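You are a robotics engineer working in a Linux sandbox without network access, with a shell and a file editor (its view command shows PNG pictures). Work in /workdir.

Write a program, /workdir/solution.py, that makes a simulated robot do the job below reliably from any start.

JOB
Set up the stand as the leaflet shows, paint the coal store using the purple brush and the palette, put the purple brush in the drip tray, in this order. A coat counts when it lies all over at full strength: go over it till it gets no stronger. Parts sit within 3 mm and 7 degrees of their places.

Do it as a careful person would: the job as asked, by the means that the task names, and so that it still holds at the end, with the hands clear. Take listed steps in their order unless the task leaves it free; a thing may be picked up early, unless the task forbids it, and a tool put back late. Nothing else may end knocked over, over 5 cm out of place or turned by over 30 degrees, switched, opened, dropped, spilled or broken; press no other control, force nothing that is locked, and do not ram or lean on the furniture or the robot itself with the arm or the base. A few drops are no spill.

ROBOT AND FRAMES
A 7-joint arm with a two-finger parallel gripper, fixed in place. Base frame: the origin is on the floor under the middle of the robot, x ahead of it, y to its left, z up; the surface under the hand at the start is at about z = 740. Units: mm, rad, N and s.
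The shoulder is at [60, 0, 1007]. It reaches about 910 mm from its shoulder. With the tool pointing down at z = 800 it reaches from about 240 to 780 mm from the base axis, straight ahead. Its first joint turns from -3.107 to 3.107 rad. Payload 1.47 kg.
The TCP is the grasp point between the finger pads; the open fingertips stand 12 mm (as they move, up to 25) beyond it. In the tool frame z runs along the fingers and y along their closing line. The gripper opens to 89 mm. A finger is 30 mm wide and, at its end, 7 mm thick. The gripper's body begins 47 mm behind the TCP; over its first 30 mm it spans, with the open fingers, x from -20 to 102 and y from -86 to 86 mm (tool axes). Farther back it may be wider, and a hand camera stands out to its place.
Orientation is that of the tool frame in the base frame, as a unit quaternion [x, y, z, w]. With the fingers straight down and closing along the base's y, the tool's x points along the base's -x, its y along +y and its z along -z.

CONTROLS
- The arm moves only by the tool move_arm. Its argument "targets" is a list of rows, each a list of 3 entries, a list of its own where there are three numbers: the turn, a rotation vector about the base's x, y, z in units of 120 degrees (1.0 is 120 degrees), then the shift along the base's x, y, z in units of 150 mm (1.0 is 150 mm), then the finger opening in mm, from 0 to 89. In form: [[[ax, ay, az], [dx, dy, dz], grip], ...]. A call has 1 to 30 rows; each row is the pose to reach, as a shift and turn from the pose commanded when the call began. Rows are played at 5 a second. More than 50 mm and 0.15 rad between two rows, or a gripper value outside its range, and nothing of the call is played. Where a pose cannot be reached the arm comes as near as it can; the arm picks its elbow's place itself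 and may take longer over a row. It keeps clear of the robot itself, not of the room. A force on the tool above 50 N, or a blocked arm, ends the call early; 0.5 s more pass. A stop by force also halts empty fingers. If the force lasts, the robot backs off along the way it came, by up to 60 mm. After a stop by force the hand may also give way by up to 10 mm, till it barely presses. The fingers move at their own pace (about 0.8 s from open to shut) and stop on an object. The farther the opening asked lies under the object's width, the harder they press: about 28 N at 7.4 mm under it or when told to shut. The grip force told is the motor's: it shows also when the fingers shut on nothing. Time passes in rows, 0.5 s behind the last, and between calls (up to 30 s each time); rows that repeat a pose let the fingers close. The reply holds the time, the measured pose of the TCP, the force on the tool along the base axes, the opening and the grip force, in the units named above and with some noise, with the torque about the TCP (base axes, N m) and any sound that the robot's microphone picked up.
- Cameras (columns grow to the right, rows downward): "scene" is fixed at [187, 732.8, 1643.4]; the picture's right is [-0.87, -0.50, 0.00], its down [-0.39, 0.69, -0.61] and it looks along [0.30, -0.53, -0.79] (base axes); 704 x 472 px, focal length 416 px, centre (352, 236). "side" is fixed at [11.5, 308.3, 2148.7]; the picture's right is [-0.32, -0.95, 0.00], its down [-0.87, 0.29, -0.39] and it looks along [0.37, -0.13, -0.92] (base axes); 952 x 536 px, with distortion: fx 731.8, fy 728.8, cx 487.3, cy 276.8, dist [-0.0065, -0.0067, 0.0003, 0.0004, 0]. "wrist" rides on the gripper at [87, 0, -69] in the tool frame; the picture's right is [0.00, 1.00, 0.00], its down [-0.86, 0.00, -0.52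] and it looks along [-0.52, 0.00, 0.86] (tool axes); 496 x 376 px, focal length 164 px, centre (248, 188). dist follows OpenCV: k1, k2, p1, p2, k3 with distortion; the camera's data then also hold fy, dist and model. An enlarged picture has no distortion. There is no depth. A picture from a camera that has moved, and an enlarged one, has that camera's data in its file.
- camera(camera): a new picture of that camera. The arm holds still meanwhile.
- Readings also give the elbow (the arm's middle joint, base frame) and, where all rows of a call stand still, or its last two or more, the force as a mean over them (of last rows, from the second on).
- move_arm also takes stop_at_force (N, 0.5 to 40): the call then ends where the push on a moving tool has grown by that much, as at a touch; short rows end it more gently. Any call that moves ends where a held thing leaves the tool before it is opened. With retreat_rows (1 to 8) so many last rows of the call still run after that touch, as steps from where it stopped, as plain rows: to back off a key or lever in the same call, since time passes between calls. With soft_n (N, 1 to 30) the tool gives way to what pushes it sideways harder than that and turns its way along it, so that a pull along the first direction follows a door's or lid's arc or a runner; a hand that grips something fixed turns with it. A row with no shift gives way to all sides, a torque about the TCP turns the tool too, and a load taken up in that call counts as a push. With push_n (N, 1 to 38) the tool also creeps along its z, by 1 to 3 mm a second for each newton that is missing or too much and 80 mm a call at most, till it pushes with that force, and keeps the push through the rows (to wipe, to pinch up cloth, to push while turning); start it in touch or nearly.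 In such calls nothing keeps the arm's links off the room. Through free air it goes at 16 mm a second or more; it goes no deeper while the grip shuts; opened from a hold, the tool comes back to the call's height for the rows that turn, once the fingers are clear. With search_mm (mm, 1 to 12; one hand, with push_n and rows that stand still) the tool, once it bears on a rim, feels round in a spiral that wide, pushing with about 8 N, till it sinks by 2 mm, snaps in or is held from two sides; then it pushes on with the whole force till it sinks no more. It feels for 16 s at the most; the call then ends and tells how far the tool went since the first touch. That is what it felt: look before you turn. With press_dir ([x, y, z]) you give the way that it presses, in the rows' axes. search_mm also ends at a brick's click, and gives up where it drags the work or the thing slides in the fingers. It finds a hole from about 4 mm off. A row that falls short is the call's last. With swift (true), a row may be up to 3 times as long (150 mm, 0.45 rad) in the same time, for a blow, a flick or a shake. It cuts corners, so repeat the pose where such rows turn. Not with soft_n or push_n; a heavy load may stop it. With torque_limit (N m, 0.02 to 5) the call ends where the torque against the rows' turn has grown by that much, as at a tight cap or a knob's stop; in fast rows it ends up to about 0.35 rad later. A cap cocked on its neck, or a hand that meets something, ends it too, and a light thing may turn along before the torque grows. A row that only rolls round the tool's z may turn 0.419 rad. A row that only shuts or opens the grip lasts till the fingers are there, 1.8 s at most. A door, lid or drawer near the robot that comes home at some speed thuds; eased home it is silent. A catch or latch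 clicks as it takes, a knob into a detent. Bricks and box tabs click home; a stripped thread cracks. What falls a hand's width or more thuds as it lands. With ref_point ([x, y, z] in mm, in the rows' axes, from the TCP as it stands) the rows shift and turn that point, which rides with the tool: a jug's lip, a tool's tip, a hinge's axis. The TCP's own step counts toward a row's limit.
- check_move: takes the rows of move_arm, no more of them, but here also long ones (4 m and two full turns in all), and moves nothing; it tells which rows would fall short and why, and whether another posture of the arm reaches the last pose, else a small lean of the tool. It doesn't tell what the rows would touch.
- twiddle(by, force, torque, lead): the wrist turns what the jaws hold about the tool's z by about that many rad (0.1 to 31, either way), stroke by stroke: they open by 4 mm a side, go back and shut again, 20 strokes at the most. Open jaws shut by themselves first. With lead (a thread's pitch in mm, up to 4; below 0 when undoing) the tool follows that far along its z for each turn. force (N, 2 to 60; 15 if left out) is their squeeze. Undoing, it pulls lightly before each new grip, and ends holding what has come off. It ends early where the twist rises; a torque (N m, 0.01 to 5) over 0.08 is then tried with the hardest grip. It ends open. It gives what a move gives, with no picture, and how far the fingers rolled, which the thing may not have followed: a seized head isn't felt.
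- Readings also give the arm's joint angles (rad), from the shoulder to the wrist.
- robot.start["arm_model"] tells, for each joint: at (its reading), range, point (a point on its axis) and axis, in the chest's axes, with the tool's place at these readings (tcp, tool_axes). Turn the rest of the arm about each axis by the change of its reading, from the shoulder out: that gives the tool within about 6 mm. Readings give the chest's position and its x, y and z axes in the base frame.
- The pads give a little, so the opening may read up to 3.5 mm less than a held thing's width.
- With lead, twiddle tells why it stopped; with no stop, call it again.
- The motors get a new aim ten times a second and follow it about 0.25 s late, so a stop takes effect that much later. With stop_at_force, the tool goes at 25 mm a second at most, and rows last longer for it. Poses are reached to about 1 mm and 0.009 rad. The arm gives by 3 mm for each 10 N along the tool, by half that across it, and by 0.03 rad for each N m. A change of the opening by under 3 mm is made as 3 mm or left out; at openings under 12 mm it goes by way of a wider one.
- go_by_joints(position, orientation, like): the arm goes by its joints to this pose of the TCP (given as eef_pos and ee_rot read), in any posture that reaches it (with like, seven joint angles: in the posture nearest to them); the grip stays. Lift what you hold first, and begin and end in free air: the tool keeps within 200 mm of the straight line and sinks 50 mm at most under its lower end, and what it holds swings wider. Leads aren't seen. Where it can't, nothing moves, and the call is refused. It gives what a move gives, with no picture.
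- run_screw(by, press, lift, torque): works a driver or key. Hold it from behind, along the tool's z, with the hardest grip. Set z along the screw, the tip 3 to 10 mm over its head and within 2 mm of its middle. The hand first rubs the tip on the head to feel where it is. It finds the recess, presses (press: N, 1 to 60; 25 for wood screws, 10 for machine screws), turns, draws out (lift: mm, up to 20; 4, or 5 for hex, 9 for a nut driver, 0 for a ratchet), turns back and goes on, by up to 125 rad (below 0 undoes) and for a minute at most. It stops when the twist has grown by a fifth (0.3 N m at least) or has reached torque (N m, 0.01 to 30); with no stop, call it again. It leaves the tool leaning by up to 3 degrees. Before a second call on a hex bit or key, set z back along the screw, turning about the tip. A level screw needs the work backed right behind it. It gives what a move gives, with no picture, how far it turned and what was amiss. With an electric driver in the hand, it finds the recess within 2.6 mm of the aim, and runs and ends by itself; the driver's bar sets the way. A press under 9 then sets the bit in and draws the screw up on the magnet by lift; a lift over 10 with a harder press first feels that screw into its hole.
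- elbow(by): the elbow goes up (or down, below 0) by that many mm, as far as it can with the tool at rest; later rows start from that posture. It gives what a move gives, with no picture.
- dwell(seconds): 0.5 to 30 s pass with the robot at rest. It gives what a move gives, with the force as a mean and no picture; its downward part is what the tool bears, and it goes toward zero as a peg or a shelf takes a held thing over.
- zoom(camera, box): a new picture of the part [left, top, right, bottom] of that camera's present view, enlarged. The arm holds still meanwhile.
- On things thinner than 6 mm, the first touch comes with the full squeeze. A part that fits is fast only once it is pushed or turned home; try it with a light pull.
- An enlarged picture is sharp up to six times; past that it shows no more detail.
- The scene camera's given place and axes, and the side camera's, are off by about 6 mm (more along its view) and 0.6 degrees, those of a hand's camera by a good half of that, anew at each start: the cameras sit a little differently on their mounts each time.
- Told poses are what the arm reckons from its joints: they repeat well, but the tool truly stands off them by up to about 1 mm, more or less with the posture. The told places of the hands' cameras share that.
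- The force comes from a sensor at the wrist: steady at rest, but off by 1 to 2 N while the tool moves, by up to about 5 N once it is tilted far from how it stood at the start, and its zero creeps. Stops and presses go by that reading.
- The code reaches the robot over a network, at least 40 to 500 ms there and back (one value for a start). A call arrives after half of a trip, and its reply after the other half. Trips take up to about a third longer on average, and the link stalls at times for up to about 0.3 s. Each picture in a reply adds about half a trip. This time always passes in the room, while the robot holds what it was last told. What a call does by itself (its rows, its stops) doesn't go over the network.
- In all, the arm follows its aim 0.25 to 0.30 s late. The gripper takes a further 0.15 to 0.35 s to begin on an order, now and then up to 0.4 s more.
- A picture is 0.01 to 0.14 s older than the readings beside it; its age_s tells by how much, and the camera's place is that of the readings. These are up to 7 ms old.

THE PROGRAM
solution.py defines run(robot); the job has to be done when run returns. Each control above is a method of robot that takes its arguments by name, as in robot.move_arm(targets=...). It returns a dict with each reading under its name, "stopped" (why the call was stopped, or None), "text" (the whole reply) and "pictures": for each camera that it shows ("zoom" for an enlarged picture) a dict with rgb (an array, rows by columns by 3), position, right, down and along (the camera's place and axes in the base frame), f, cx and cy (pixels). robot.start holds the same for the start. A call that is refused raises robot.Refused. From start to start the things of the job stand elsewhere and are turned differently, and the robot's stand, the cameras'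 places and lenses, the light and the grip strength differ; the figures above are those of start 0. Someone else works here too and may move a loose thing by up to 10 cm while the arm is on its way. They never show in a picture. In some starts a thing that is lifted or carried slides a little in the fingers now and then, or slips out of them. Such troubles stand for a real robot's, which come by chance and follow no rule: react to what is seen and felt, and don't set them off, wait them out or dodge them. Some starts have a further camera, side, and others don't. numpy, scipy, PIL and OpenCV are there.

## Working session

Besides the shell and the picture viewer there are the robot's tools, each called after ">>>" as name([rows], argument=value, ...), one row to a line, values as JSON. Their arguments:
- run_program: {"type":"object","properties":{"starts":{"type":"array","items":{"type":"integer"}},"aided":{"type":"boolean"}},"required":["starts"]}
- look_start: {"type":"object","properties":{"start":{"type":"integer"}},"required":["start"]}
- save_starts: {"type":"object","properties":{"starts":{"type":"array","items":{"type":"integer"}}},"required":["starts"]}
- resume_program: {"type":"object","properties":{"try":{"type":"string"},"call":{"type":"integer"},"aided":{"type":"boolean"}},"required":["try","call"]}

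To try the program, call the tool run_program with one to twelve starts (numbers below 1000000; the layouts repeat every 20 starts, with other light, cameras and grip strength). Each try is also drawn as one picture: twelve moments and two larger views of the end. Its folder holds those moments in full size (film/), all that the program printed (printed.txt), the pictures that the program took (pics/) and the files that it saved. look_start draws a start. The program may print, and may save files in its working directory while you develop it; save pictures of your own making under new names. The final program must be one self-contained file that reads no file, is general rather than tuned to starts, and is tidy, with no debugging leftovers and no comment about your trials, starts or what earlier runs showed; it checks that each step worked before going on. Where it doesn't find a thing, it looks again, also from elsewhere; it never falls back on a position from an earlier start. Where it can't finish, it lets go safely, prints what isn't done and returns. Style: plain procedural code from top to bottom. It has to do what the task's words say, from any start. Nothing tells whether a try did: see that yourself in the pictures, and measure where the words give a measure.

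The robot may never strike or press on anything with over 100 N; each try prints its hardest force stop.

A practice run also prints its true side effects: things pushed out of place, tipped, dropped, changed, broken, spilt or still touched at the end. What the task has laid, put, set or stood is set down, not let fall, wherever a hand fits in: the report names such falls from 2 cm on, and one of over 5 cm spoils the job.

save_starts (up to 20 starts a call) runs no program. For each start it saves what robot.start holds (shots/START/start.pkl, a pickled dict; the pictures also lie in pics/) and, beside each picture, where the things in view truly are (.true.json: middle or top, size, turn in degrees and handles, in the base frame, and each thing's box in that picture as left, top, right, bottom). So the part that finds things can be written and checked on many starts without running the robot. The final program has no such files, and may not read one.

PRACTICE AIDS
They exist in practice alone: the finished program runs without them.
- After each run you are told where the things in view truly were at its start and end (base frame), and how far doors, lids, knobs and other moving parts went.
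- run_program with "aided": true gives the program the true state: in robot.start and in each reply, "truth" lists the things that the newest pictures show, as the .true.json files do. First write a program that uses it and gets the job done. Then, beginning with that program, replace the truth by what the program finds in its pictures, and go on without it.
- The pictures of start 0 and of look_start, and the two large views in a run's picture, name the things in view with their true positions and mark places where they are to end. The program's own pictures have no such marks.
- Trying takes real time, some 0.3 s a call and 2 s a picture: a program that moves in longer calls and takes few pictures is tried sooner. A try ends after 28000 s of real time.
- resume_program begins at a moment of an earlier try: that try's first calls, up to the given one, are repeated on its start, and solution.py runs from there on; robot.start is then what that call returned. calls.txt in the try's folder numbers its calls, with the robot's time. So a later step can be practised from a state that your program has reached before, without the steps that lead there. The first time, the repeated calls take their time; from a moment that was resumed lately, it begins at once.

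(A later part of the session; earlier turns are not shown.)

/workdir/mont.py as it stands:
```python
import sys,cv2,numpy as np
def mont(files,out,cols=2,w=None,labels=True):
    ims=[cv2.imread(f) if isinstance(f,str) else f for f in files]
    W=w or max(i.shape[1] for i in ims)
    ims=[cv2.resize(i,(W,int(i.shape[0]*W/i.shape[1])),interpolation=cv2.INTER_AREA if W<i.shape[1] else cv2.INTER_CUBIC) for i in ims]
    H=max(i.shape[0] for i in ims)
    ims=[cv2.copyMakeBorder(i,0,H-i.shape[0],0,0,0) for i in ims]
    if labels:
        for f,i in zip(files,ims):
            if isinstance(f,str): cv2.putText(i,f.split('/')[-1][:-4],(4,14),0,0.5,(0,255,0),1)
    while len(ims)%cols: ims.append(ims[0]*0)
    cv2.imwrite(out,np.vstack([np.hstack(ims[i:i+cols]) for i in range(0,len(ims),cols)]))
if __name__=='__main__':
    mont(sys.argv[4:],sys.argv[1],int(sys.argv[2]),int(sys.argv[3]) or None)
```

View /workdir/lastpair.png

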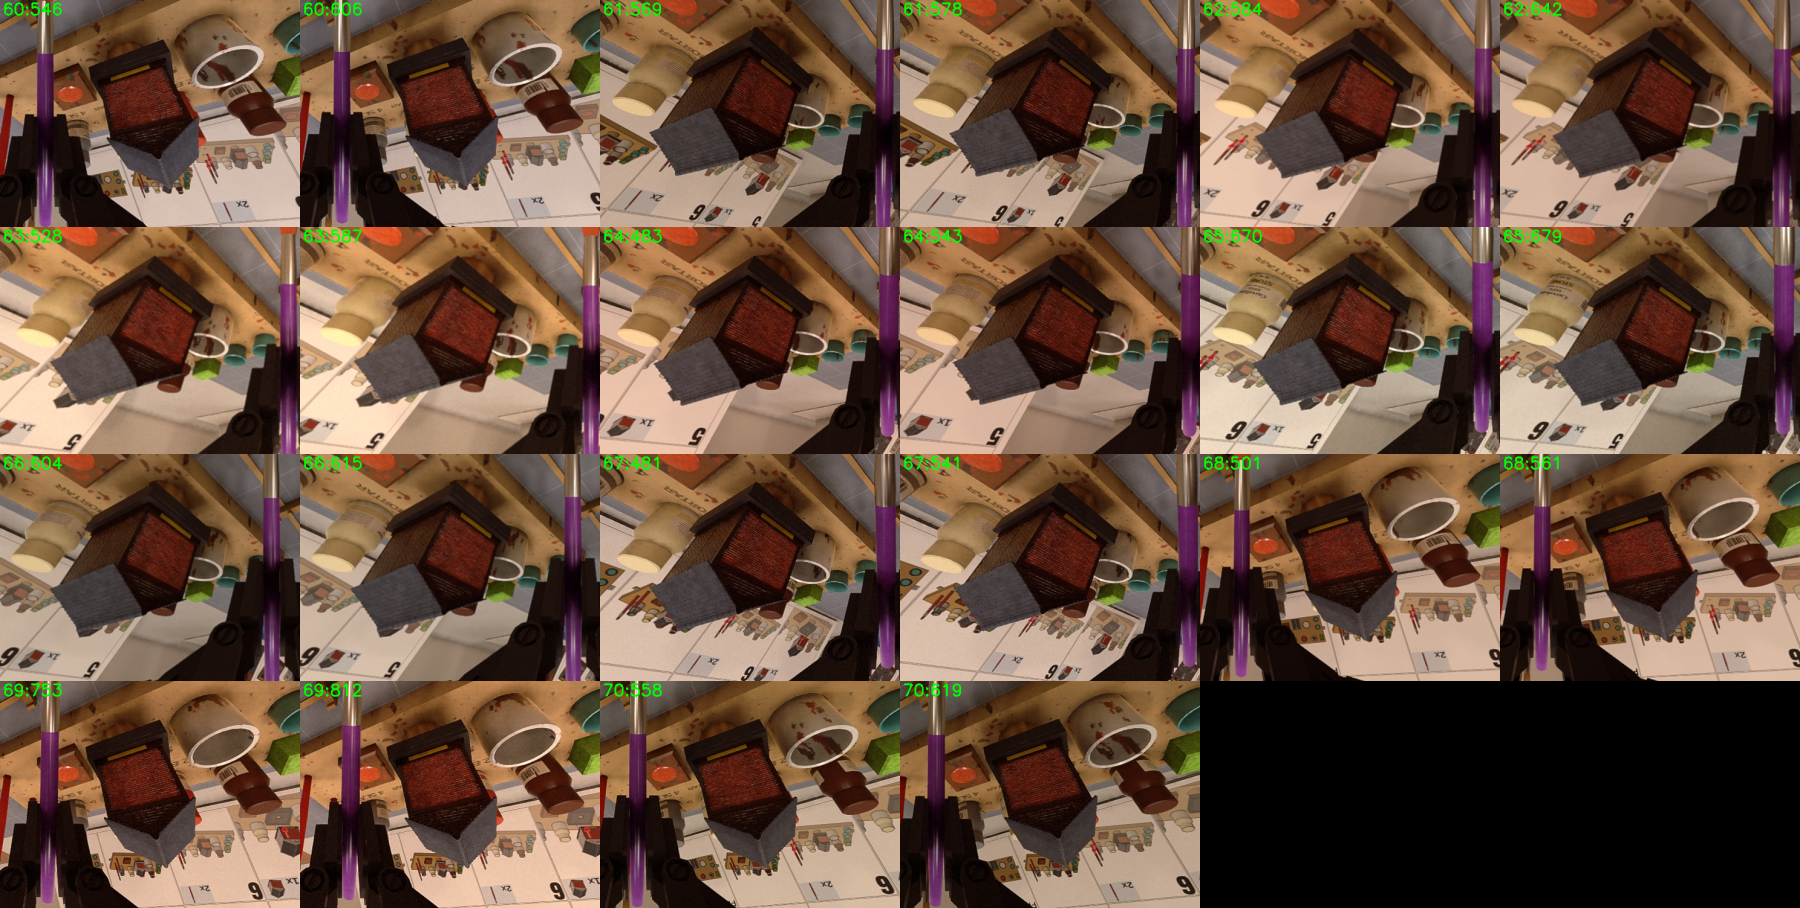

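```bash
cd /workdir && ls -t *.png | head -40; ls -t *leaf* 2>/dev/null; sed -n '440,520p' runs/054_start62/calls.txt | awk '{printf "%s %s %s | ", $1,$2,$4}'; echo; ls runs/054_start62/pics/*_zoom.png | awk -F/ '{print $4}' | awk -F_ '$1>490 && $1<590 {printf "%s ", $1}'
```

```text
lastpair.png
tmp_m.png
tmp_map.png
440 826.0 move_arm | 441 827.1 move_arm | 442 828.2 move_arm | 443 828.4 zoom | 444 828.7 zoom | 445 831.2 move_arm | 446 832.6 move_arm | 447 833.7 move_arm | 448 834.8 move_arm | 449 835.0 zoom | 450 839.0 move_arm | 451 841.8 move_arm | 452 842.0 zoom | 453 842.4 zoom | 454 846.4 move_arm | 455 849.1 move_arm | 456 849.2 zoom | 457 851.7 move_arm | 458 854.9 move_arm | 459 856.0 move_arm | 460 857.2 move_arm | 461 857.3 zoom | 462 857.6 zoom | 463 860.0 move_arm | 464 863.1 move_arm | 465 864.3 move_arm | 466 865.4 move_arm | 467 865.6 zoom | 468 869.7 move_arm | 469 870.8 move_arm | 470 871.0 zoom | 471 878.7 move_arm | 472 882.2 move_arm | 473 886.1 move_arm | 474 887.2 move_arm | 475 887.4 zoom | 476 889.8 move_arm | 477 892.5 move_arm | 478 893.6 move_arm | 479 894.7 move_arm | 480 894.9 zoom | 481 895.2 zoom | 482 897.9 move_arm | 483 901.6 move_arm | 484 902.7 move_arm | 485 903.8 move_arm | 486 904.0 zoom | 487 908.1 move_arm | 488 909.3 move_arm | 489 909.5 zoom | 490 917.2 move_arm | 491 920.7 move_arm | 492 925.1 move_arm | 493 926.2 move_arm | 494 926.5 zoom | 495 929.3 move_arm | 496 931.8 move_arm | 497 932.9 move_arm | 498 934.0 move_arm | 499 934.2 zoom | 500 934.5 zoom | 501 937.2 move_arm | 502 940.5 move_arm | 503 941.6 move_arm | 504 942.8 move_arm | 505 943.0 zoom | 506 946.9 move_arm | 507 948.0 move_arm | 508 948.2 zoom | 509 956.0 move_arm | 510 959.6 move_arm | 511 963.5 move_arm | 512 964.6 move_arm | 513 964.9 zoom | 514 967.3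 move_arm | 515 970.6 move_arm | 516 971.7 move_arm | 517 972.8 move_arm | 518 973.0 zoom | 519 973.2 zoom | 520 975.8 move_arm | 
491 492 497 501 502 505 510 511 516 519 525 530 531 536 539 544 550 551 556 559 564 569 570 575 579 584 585 588 
```

```bash
cd /workdir && cat > chk62.py <<'E'
import glob,re,cv2
from mont import mont
d='runs/054_start62'
ns=sorted(int(re.search(r'(\d+)_zoom',f).group(1)) for f in glob.glob(d+'/pics/*_zoom.png'))
ns=[n for n in ns if 415<n<500]
print(ns)
mont([f'{d}/pics/{n:03d}_zoom.png' for n in ns],'chk62.png',7,240)
E
python3 chk62.py
python3 - <<'E'
import cv2
im=cv2.imread('/workdir/runs/054_start67/pics/481_zoom.png'); print(im.shape)
im=cv2.rotate(im,cv2.ROTATE_180)
cv2.imwrite('/workdir/chk_leaf.png',cv2.resize(im,None,fx=2.5,fy=2.5,interpolation=cv2.INTER_CUBIC))
E
ls runs | head -8; ls runs/001*/pics | head -40
```

```text
[418, 423, 424, 426, 434, 435, 443, 447, 448, 449, 450, 453, 454, 455, 456, 458, 460, 462, 466, 467, 470, 474, 476, 477, 480, 485, 486, 491, 492, 497]
(376, 496, 3)
002_start0
003_start0
004_start0
005_start0
006_start0
007_start0
008_start0
009_start0ls: cannot access 'runs/001*/pics': No such file or directory
```

View /workdir/chk62.png

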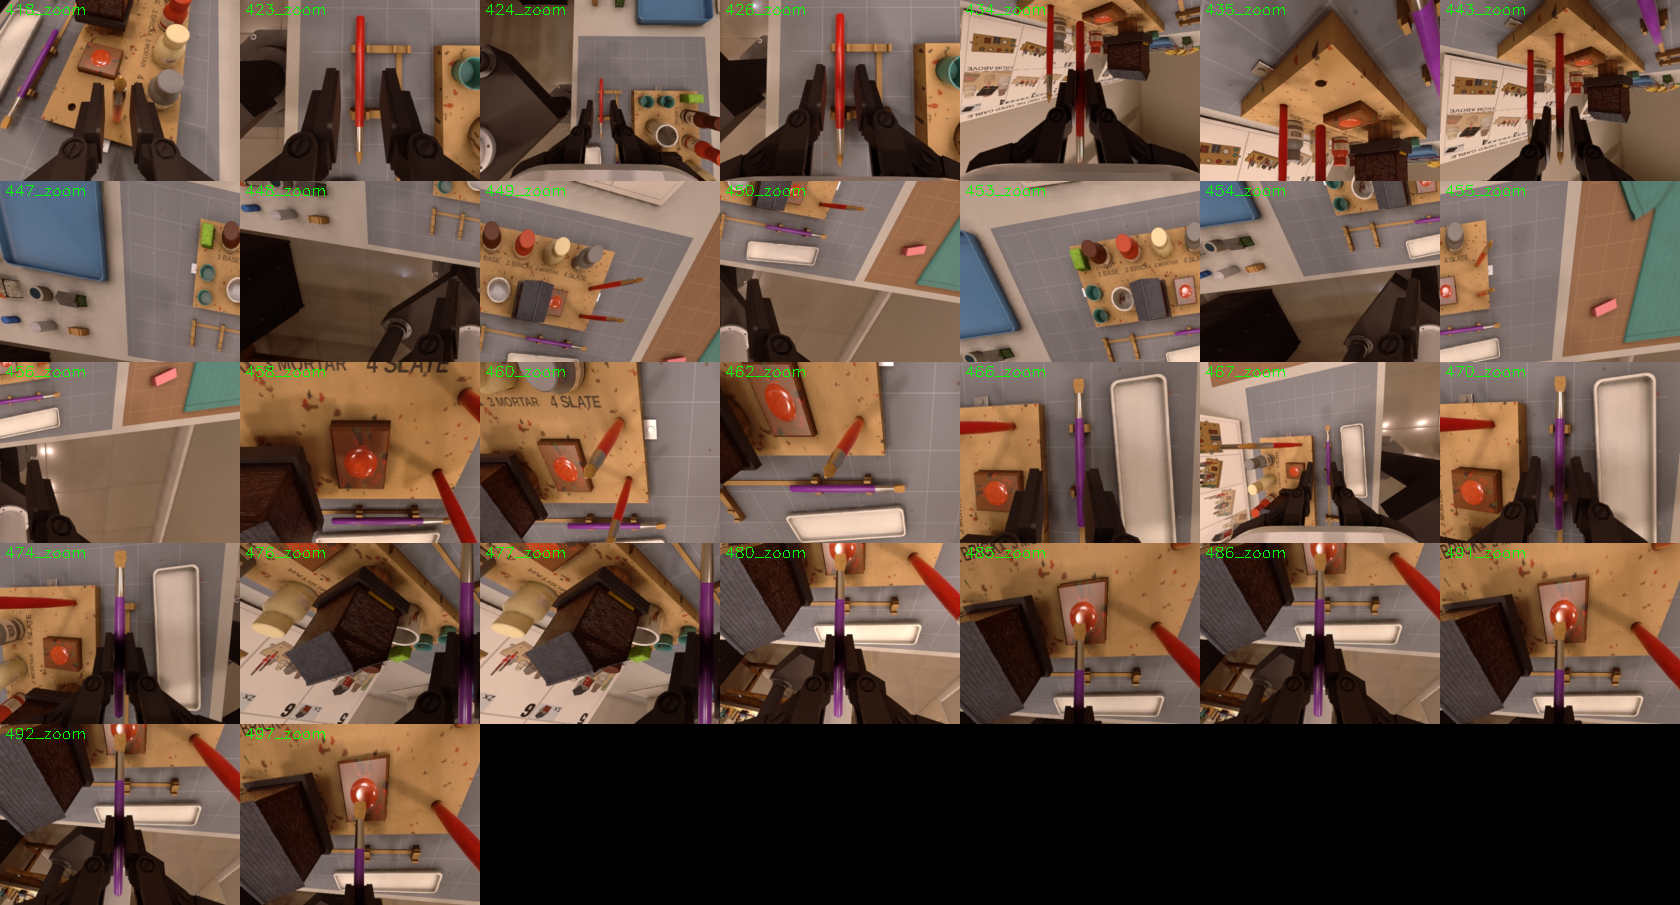

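View /workdir/chk_leaf.png

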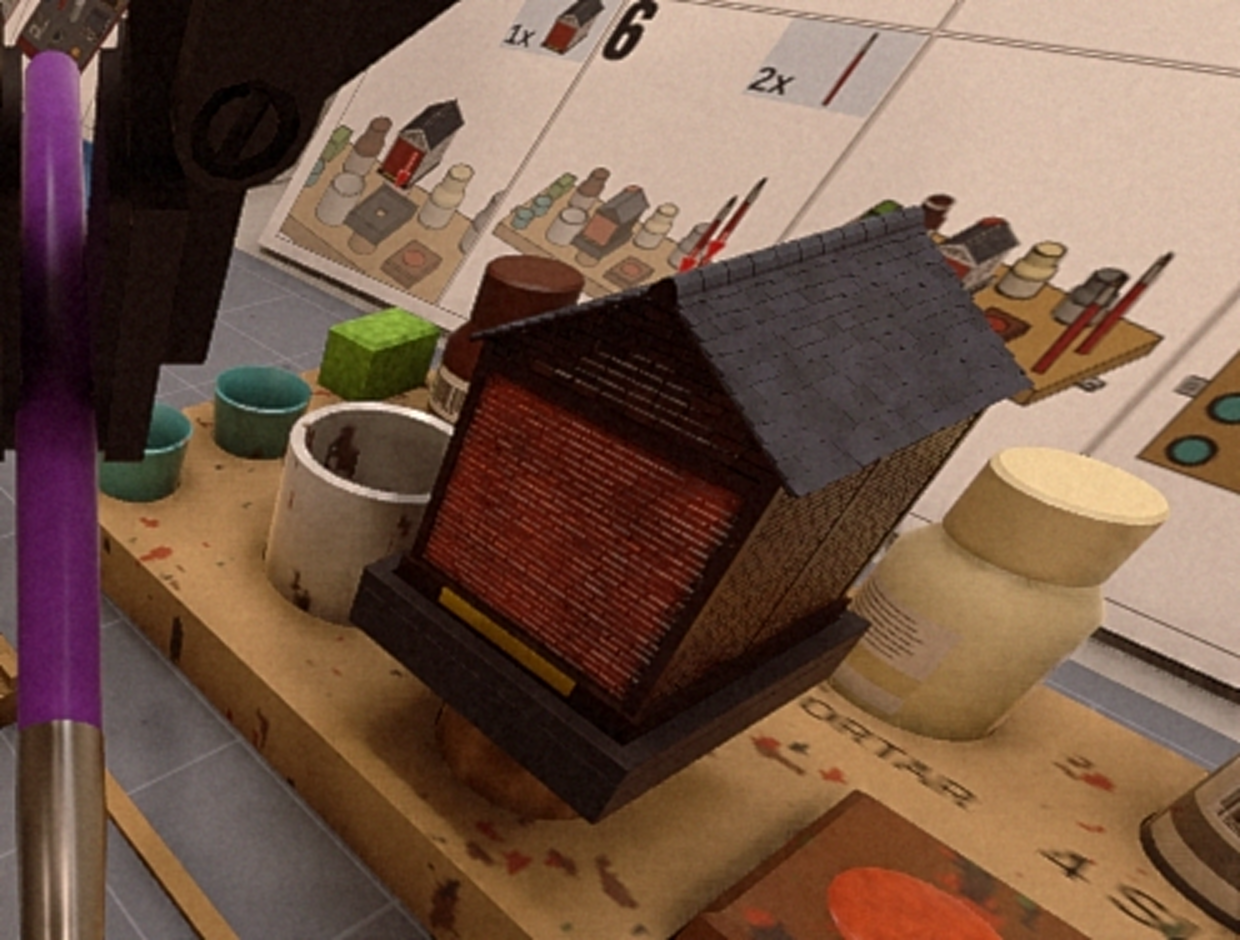

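```bash
cd /workdir && cat > dips.py <<'E'
import glob
for d in ['runs/053_start60']+sorted(glob.glob('runs/054_start*')):
    c=[l.split() for l in open(d+'/calls.txt') if l[0].isdigit()]
    t=[float(x[1]) for x in c]; k=[x[3] for x in c]
    out=[]
    for i in range(len(c)-220,len(c)-5):
        if k[i]=='zoom' and k[i+1:i+5]==['move_arm']*4 and k[i+5]=='zoom':
            dt=[t[j]-t[j-1] for j in range(i+1,i+5)]
            if dt[2]<1.7 and dt[3]<1.7 and 1.8<dt[0]<3.6: out.append('%.1f'%dt[1])
    print(d[-2:],' '.join(out))
E
python3 dips.py; grep -n "def move" -A32 solution.py | head -80; grep -n "^PAINT_TOP" solution.py
```

```text
60 3.3 3.2 3.2 3.5 3.3 3.1 3.3 3.4
61 3.4 3.1 3.4 3.3 3.4 2.9 3.2 3.2
62 2.1 3.3 1.4 3.2 3.1 2.7 3.7 2.5 3.3 3.3 3.1 3.6 3.0 2.9 2.6
63 3.8 3.9 3.0 3.4 3.4 3.1 2.9 2.9 2.7
64 3.5 2.9 3.2 3.5 3.5 3.5 3.8 2.9
65 3.6 2.9 3.3 3.4 3.5 2.8 3.3 3.4 3.3 3.2 2.9 3.4
66 2.6 2.6 2.6 2.9 2.5 2.6 1.9 3.0 2.4 3.1 2.4 2.3 2.4
67 3.4 3.0 2.7 3.1 3.1 3.1 3.6 2.8
68 3.2 3.4 3.3 3.5 3.4 3.6 2.7 3.2
69 3.5 3.1 3.8 3.5 3.7 3.1 3.2 3.5 3.9 3.5 3.5 3.4
70 3.4 3.6 3.7 3.6 3.6 3.9 3.7 3.5 3.7 3.5 4.0 3.5 4.1
232:def move(goal, step=30, **options):
233-    """Go straight to a pose; return why the move was stopped, if it was."""
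234-    shift, turn = (goal - S.tool)[:3, 3], turn_of(goal @ inv(S.tool))
235-    if norm(turn) < 0.5:
236-        turn = 0 * turn
237-    n = int(np.clip(np.ceil(max(norm(shift) / step, norm(turn) / 6)), 1, 29))
238-    return play([(turn * min(i, n) / n, shift * min(i, n) / n) for i in range(1, n + 2)], **options)
239-
240-
241-def fingers(opening):
242-    S.grip = np.clip(opening, 0, 89)
243-    play([(np.zeros(3), np.zeros(3))] * 3)
244-
245-
246-def swing(goal, q):
247-    """Go to a pose by the joints."""
248-    stopped = command("go_by_joints", position=goal[:3, 3].tolist(), like=q.tolist(),
249-                      orientation=Rotation.from_matrix(goal[:3, :3]).as_quat().tolist())
250-    command("dwell", seconds=0.5)
251-    if stopped:
252-        raise Trouble(stopped)
253-
254-
255-def tip_reach(opening):
256-    """How far the fingertips stand beyond the TCP: the fingers swing on 55 mm links."""
257-    return np.sqrt(55 ** 2 - (opening / 2 - 9) ** 2) - 30
258-
259-
260-def gripper_solids(opening):
261-    """The fingers and the gripper's body in the tool's frame."""
262-    profile = (15.5, 0, 0), (15.5, 7, 0), (6, 14, -8), (15.5, 32, -64), (15.5, 0, -64)
263-    return [np.array([[end * x, side * (opening / 2 + y), tip_reach(opening) + z]
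264-                      for x, y, z in profile for end in (-1, 1)])
1475:PAINT_TOP = 18  # of the paint on the palette
```

```bash
cd /workdir && python3 - <<'E'
import glob,cv2
from mont import mont
fs=[]
for d in ['runs/053_start60']+sorted(glob.glob('runs/054_start*')):
    im=cv2.imread(d+'/film.png'); h,w=im.shape[:2]
    im=im[600:,w//2+50:w-50].copy(); cv2.putText(im,d[-2:],(4,26),0,1,(0,255,0),2); fs.append(im)
mont(fs,'ends.png',4,450)
E
for d in runs/053_start60 runs/054_start*; do cmp -s $d/solution.py solution.py && echo -n "same " || echo -n "DIFF "; echo "$d: $(tr '\n' '|' < $d/printed.txt)"; done
grep -nE "open\(|imread|imwrite|pickle|np\.load|np\.save|truth|debug|TODO|os\.|sys\.|start [0-9]|trial" solution.py; head -24 solution.py; python3 -m py_compile solution.py && echo compiles
```

```text
same runs/053_start60: Trying again, as the red pot slipped out of the fingers.|
same runs/054_start61: Trying again, as the handle is turned otherwise than it seemed.|
same runs/054_start62: Trying again, as the thimble cup is not where it was.|Trying again, as the brush takes no paint.|
same runs/054_start63: 
same runs/054_start64: 
same runs/054_start65: Trying again, as the handle is turned otherwise than it seemed.|
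same runs/054_start66: 
same runs/054_start67: 
same runs/054_start68: Trying again, as the handle is turned otherwise than it seemed.|
same runs/054_start69: Trying again, as the brown pot slipped out of the fingers.|Trying again, as the coal store slipped out of the fingers.|Trying again, as the coal store slipped out of the fingers.|
same runs/054_start70: 
"""Set up the painting stand, paint the coal store's taped gable, lay the brush in the drip tray.

Poses are 4x4 matrices; lengths are in mm and angles in degrees (joint angles in rad).
The stand's frame has its origin on the table under the stand's middle, with x to the
right and y to the back as the leaflet draws it.
"""
from contextlib import suppress
from functools import lru_cache
from itertools import combinations, product
from types import SimpleNamespace

import cv2
import numpy as np
from scipy.optimize import least_squares
from scipy.spatial import ConvexHull
from scipy.spatial.transform import Rotation

S = SimpleNamespace()  # what is known about the robot and the room


class Trouble(Exception):
    """A step did not work."""


compiles
```

View /workdir/ends.png

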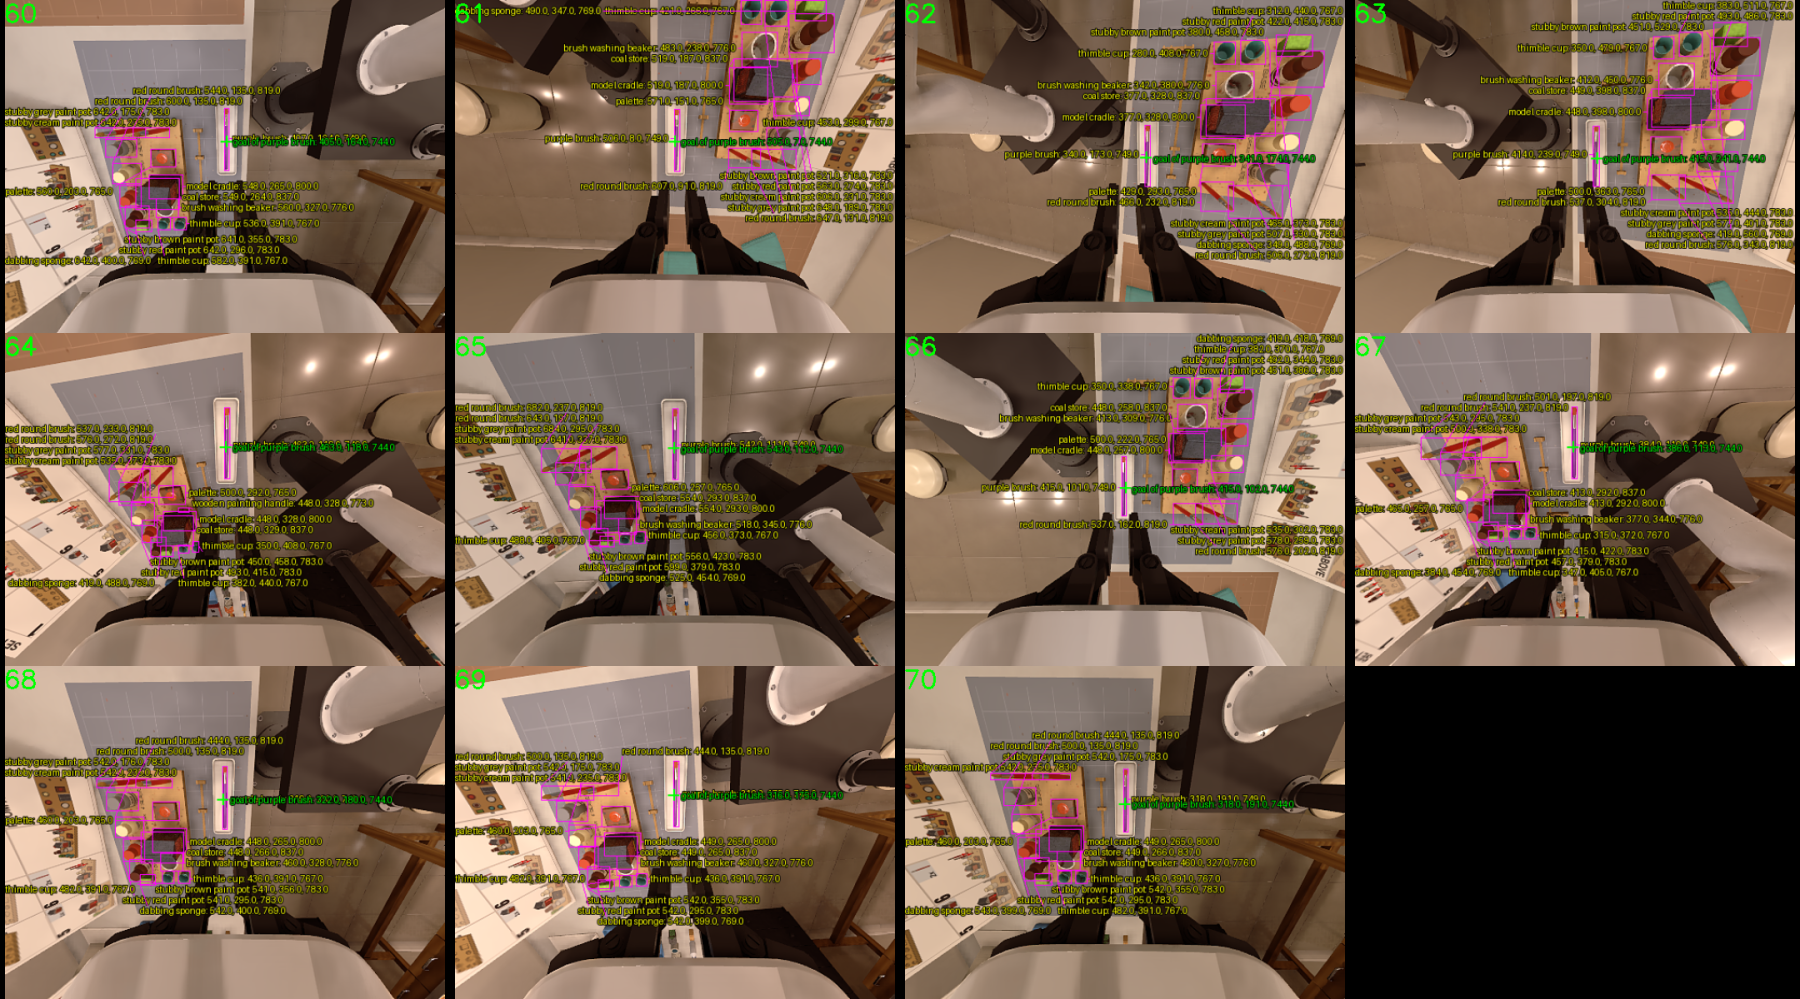

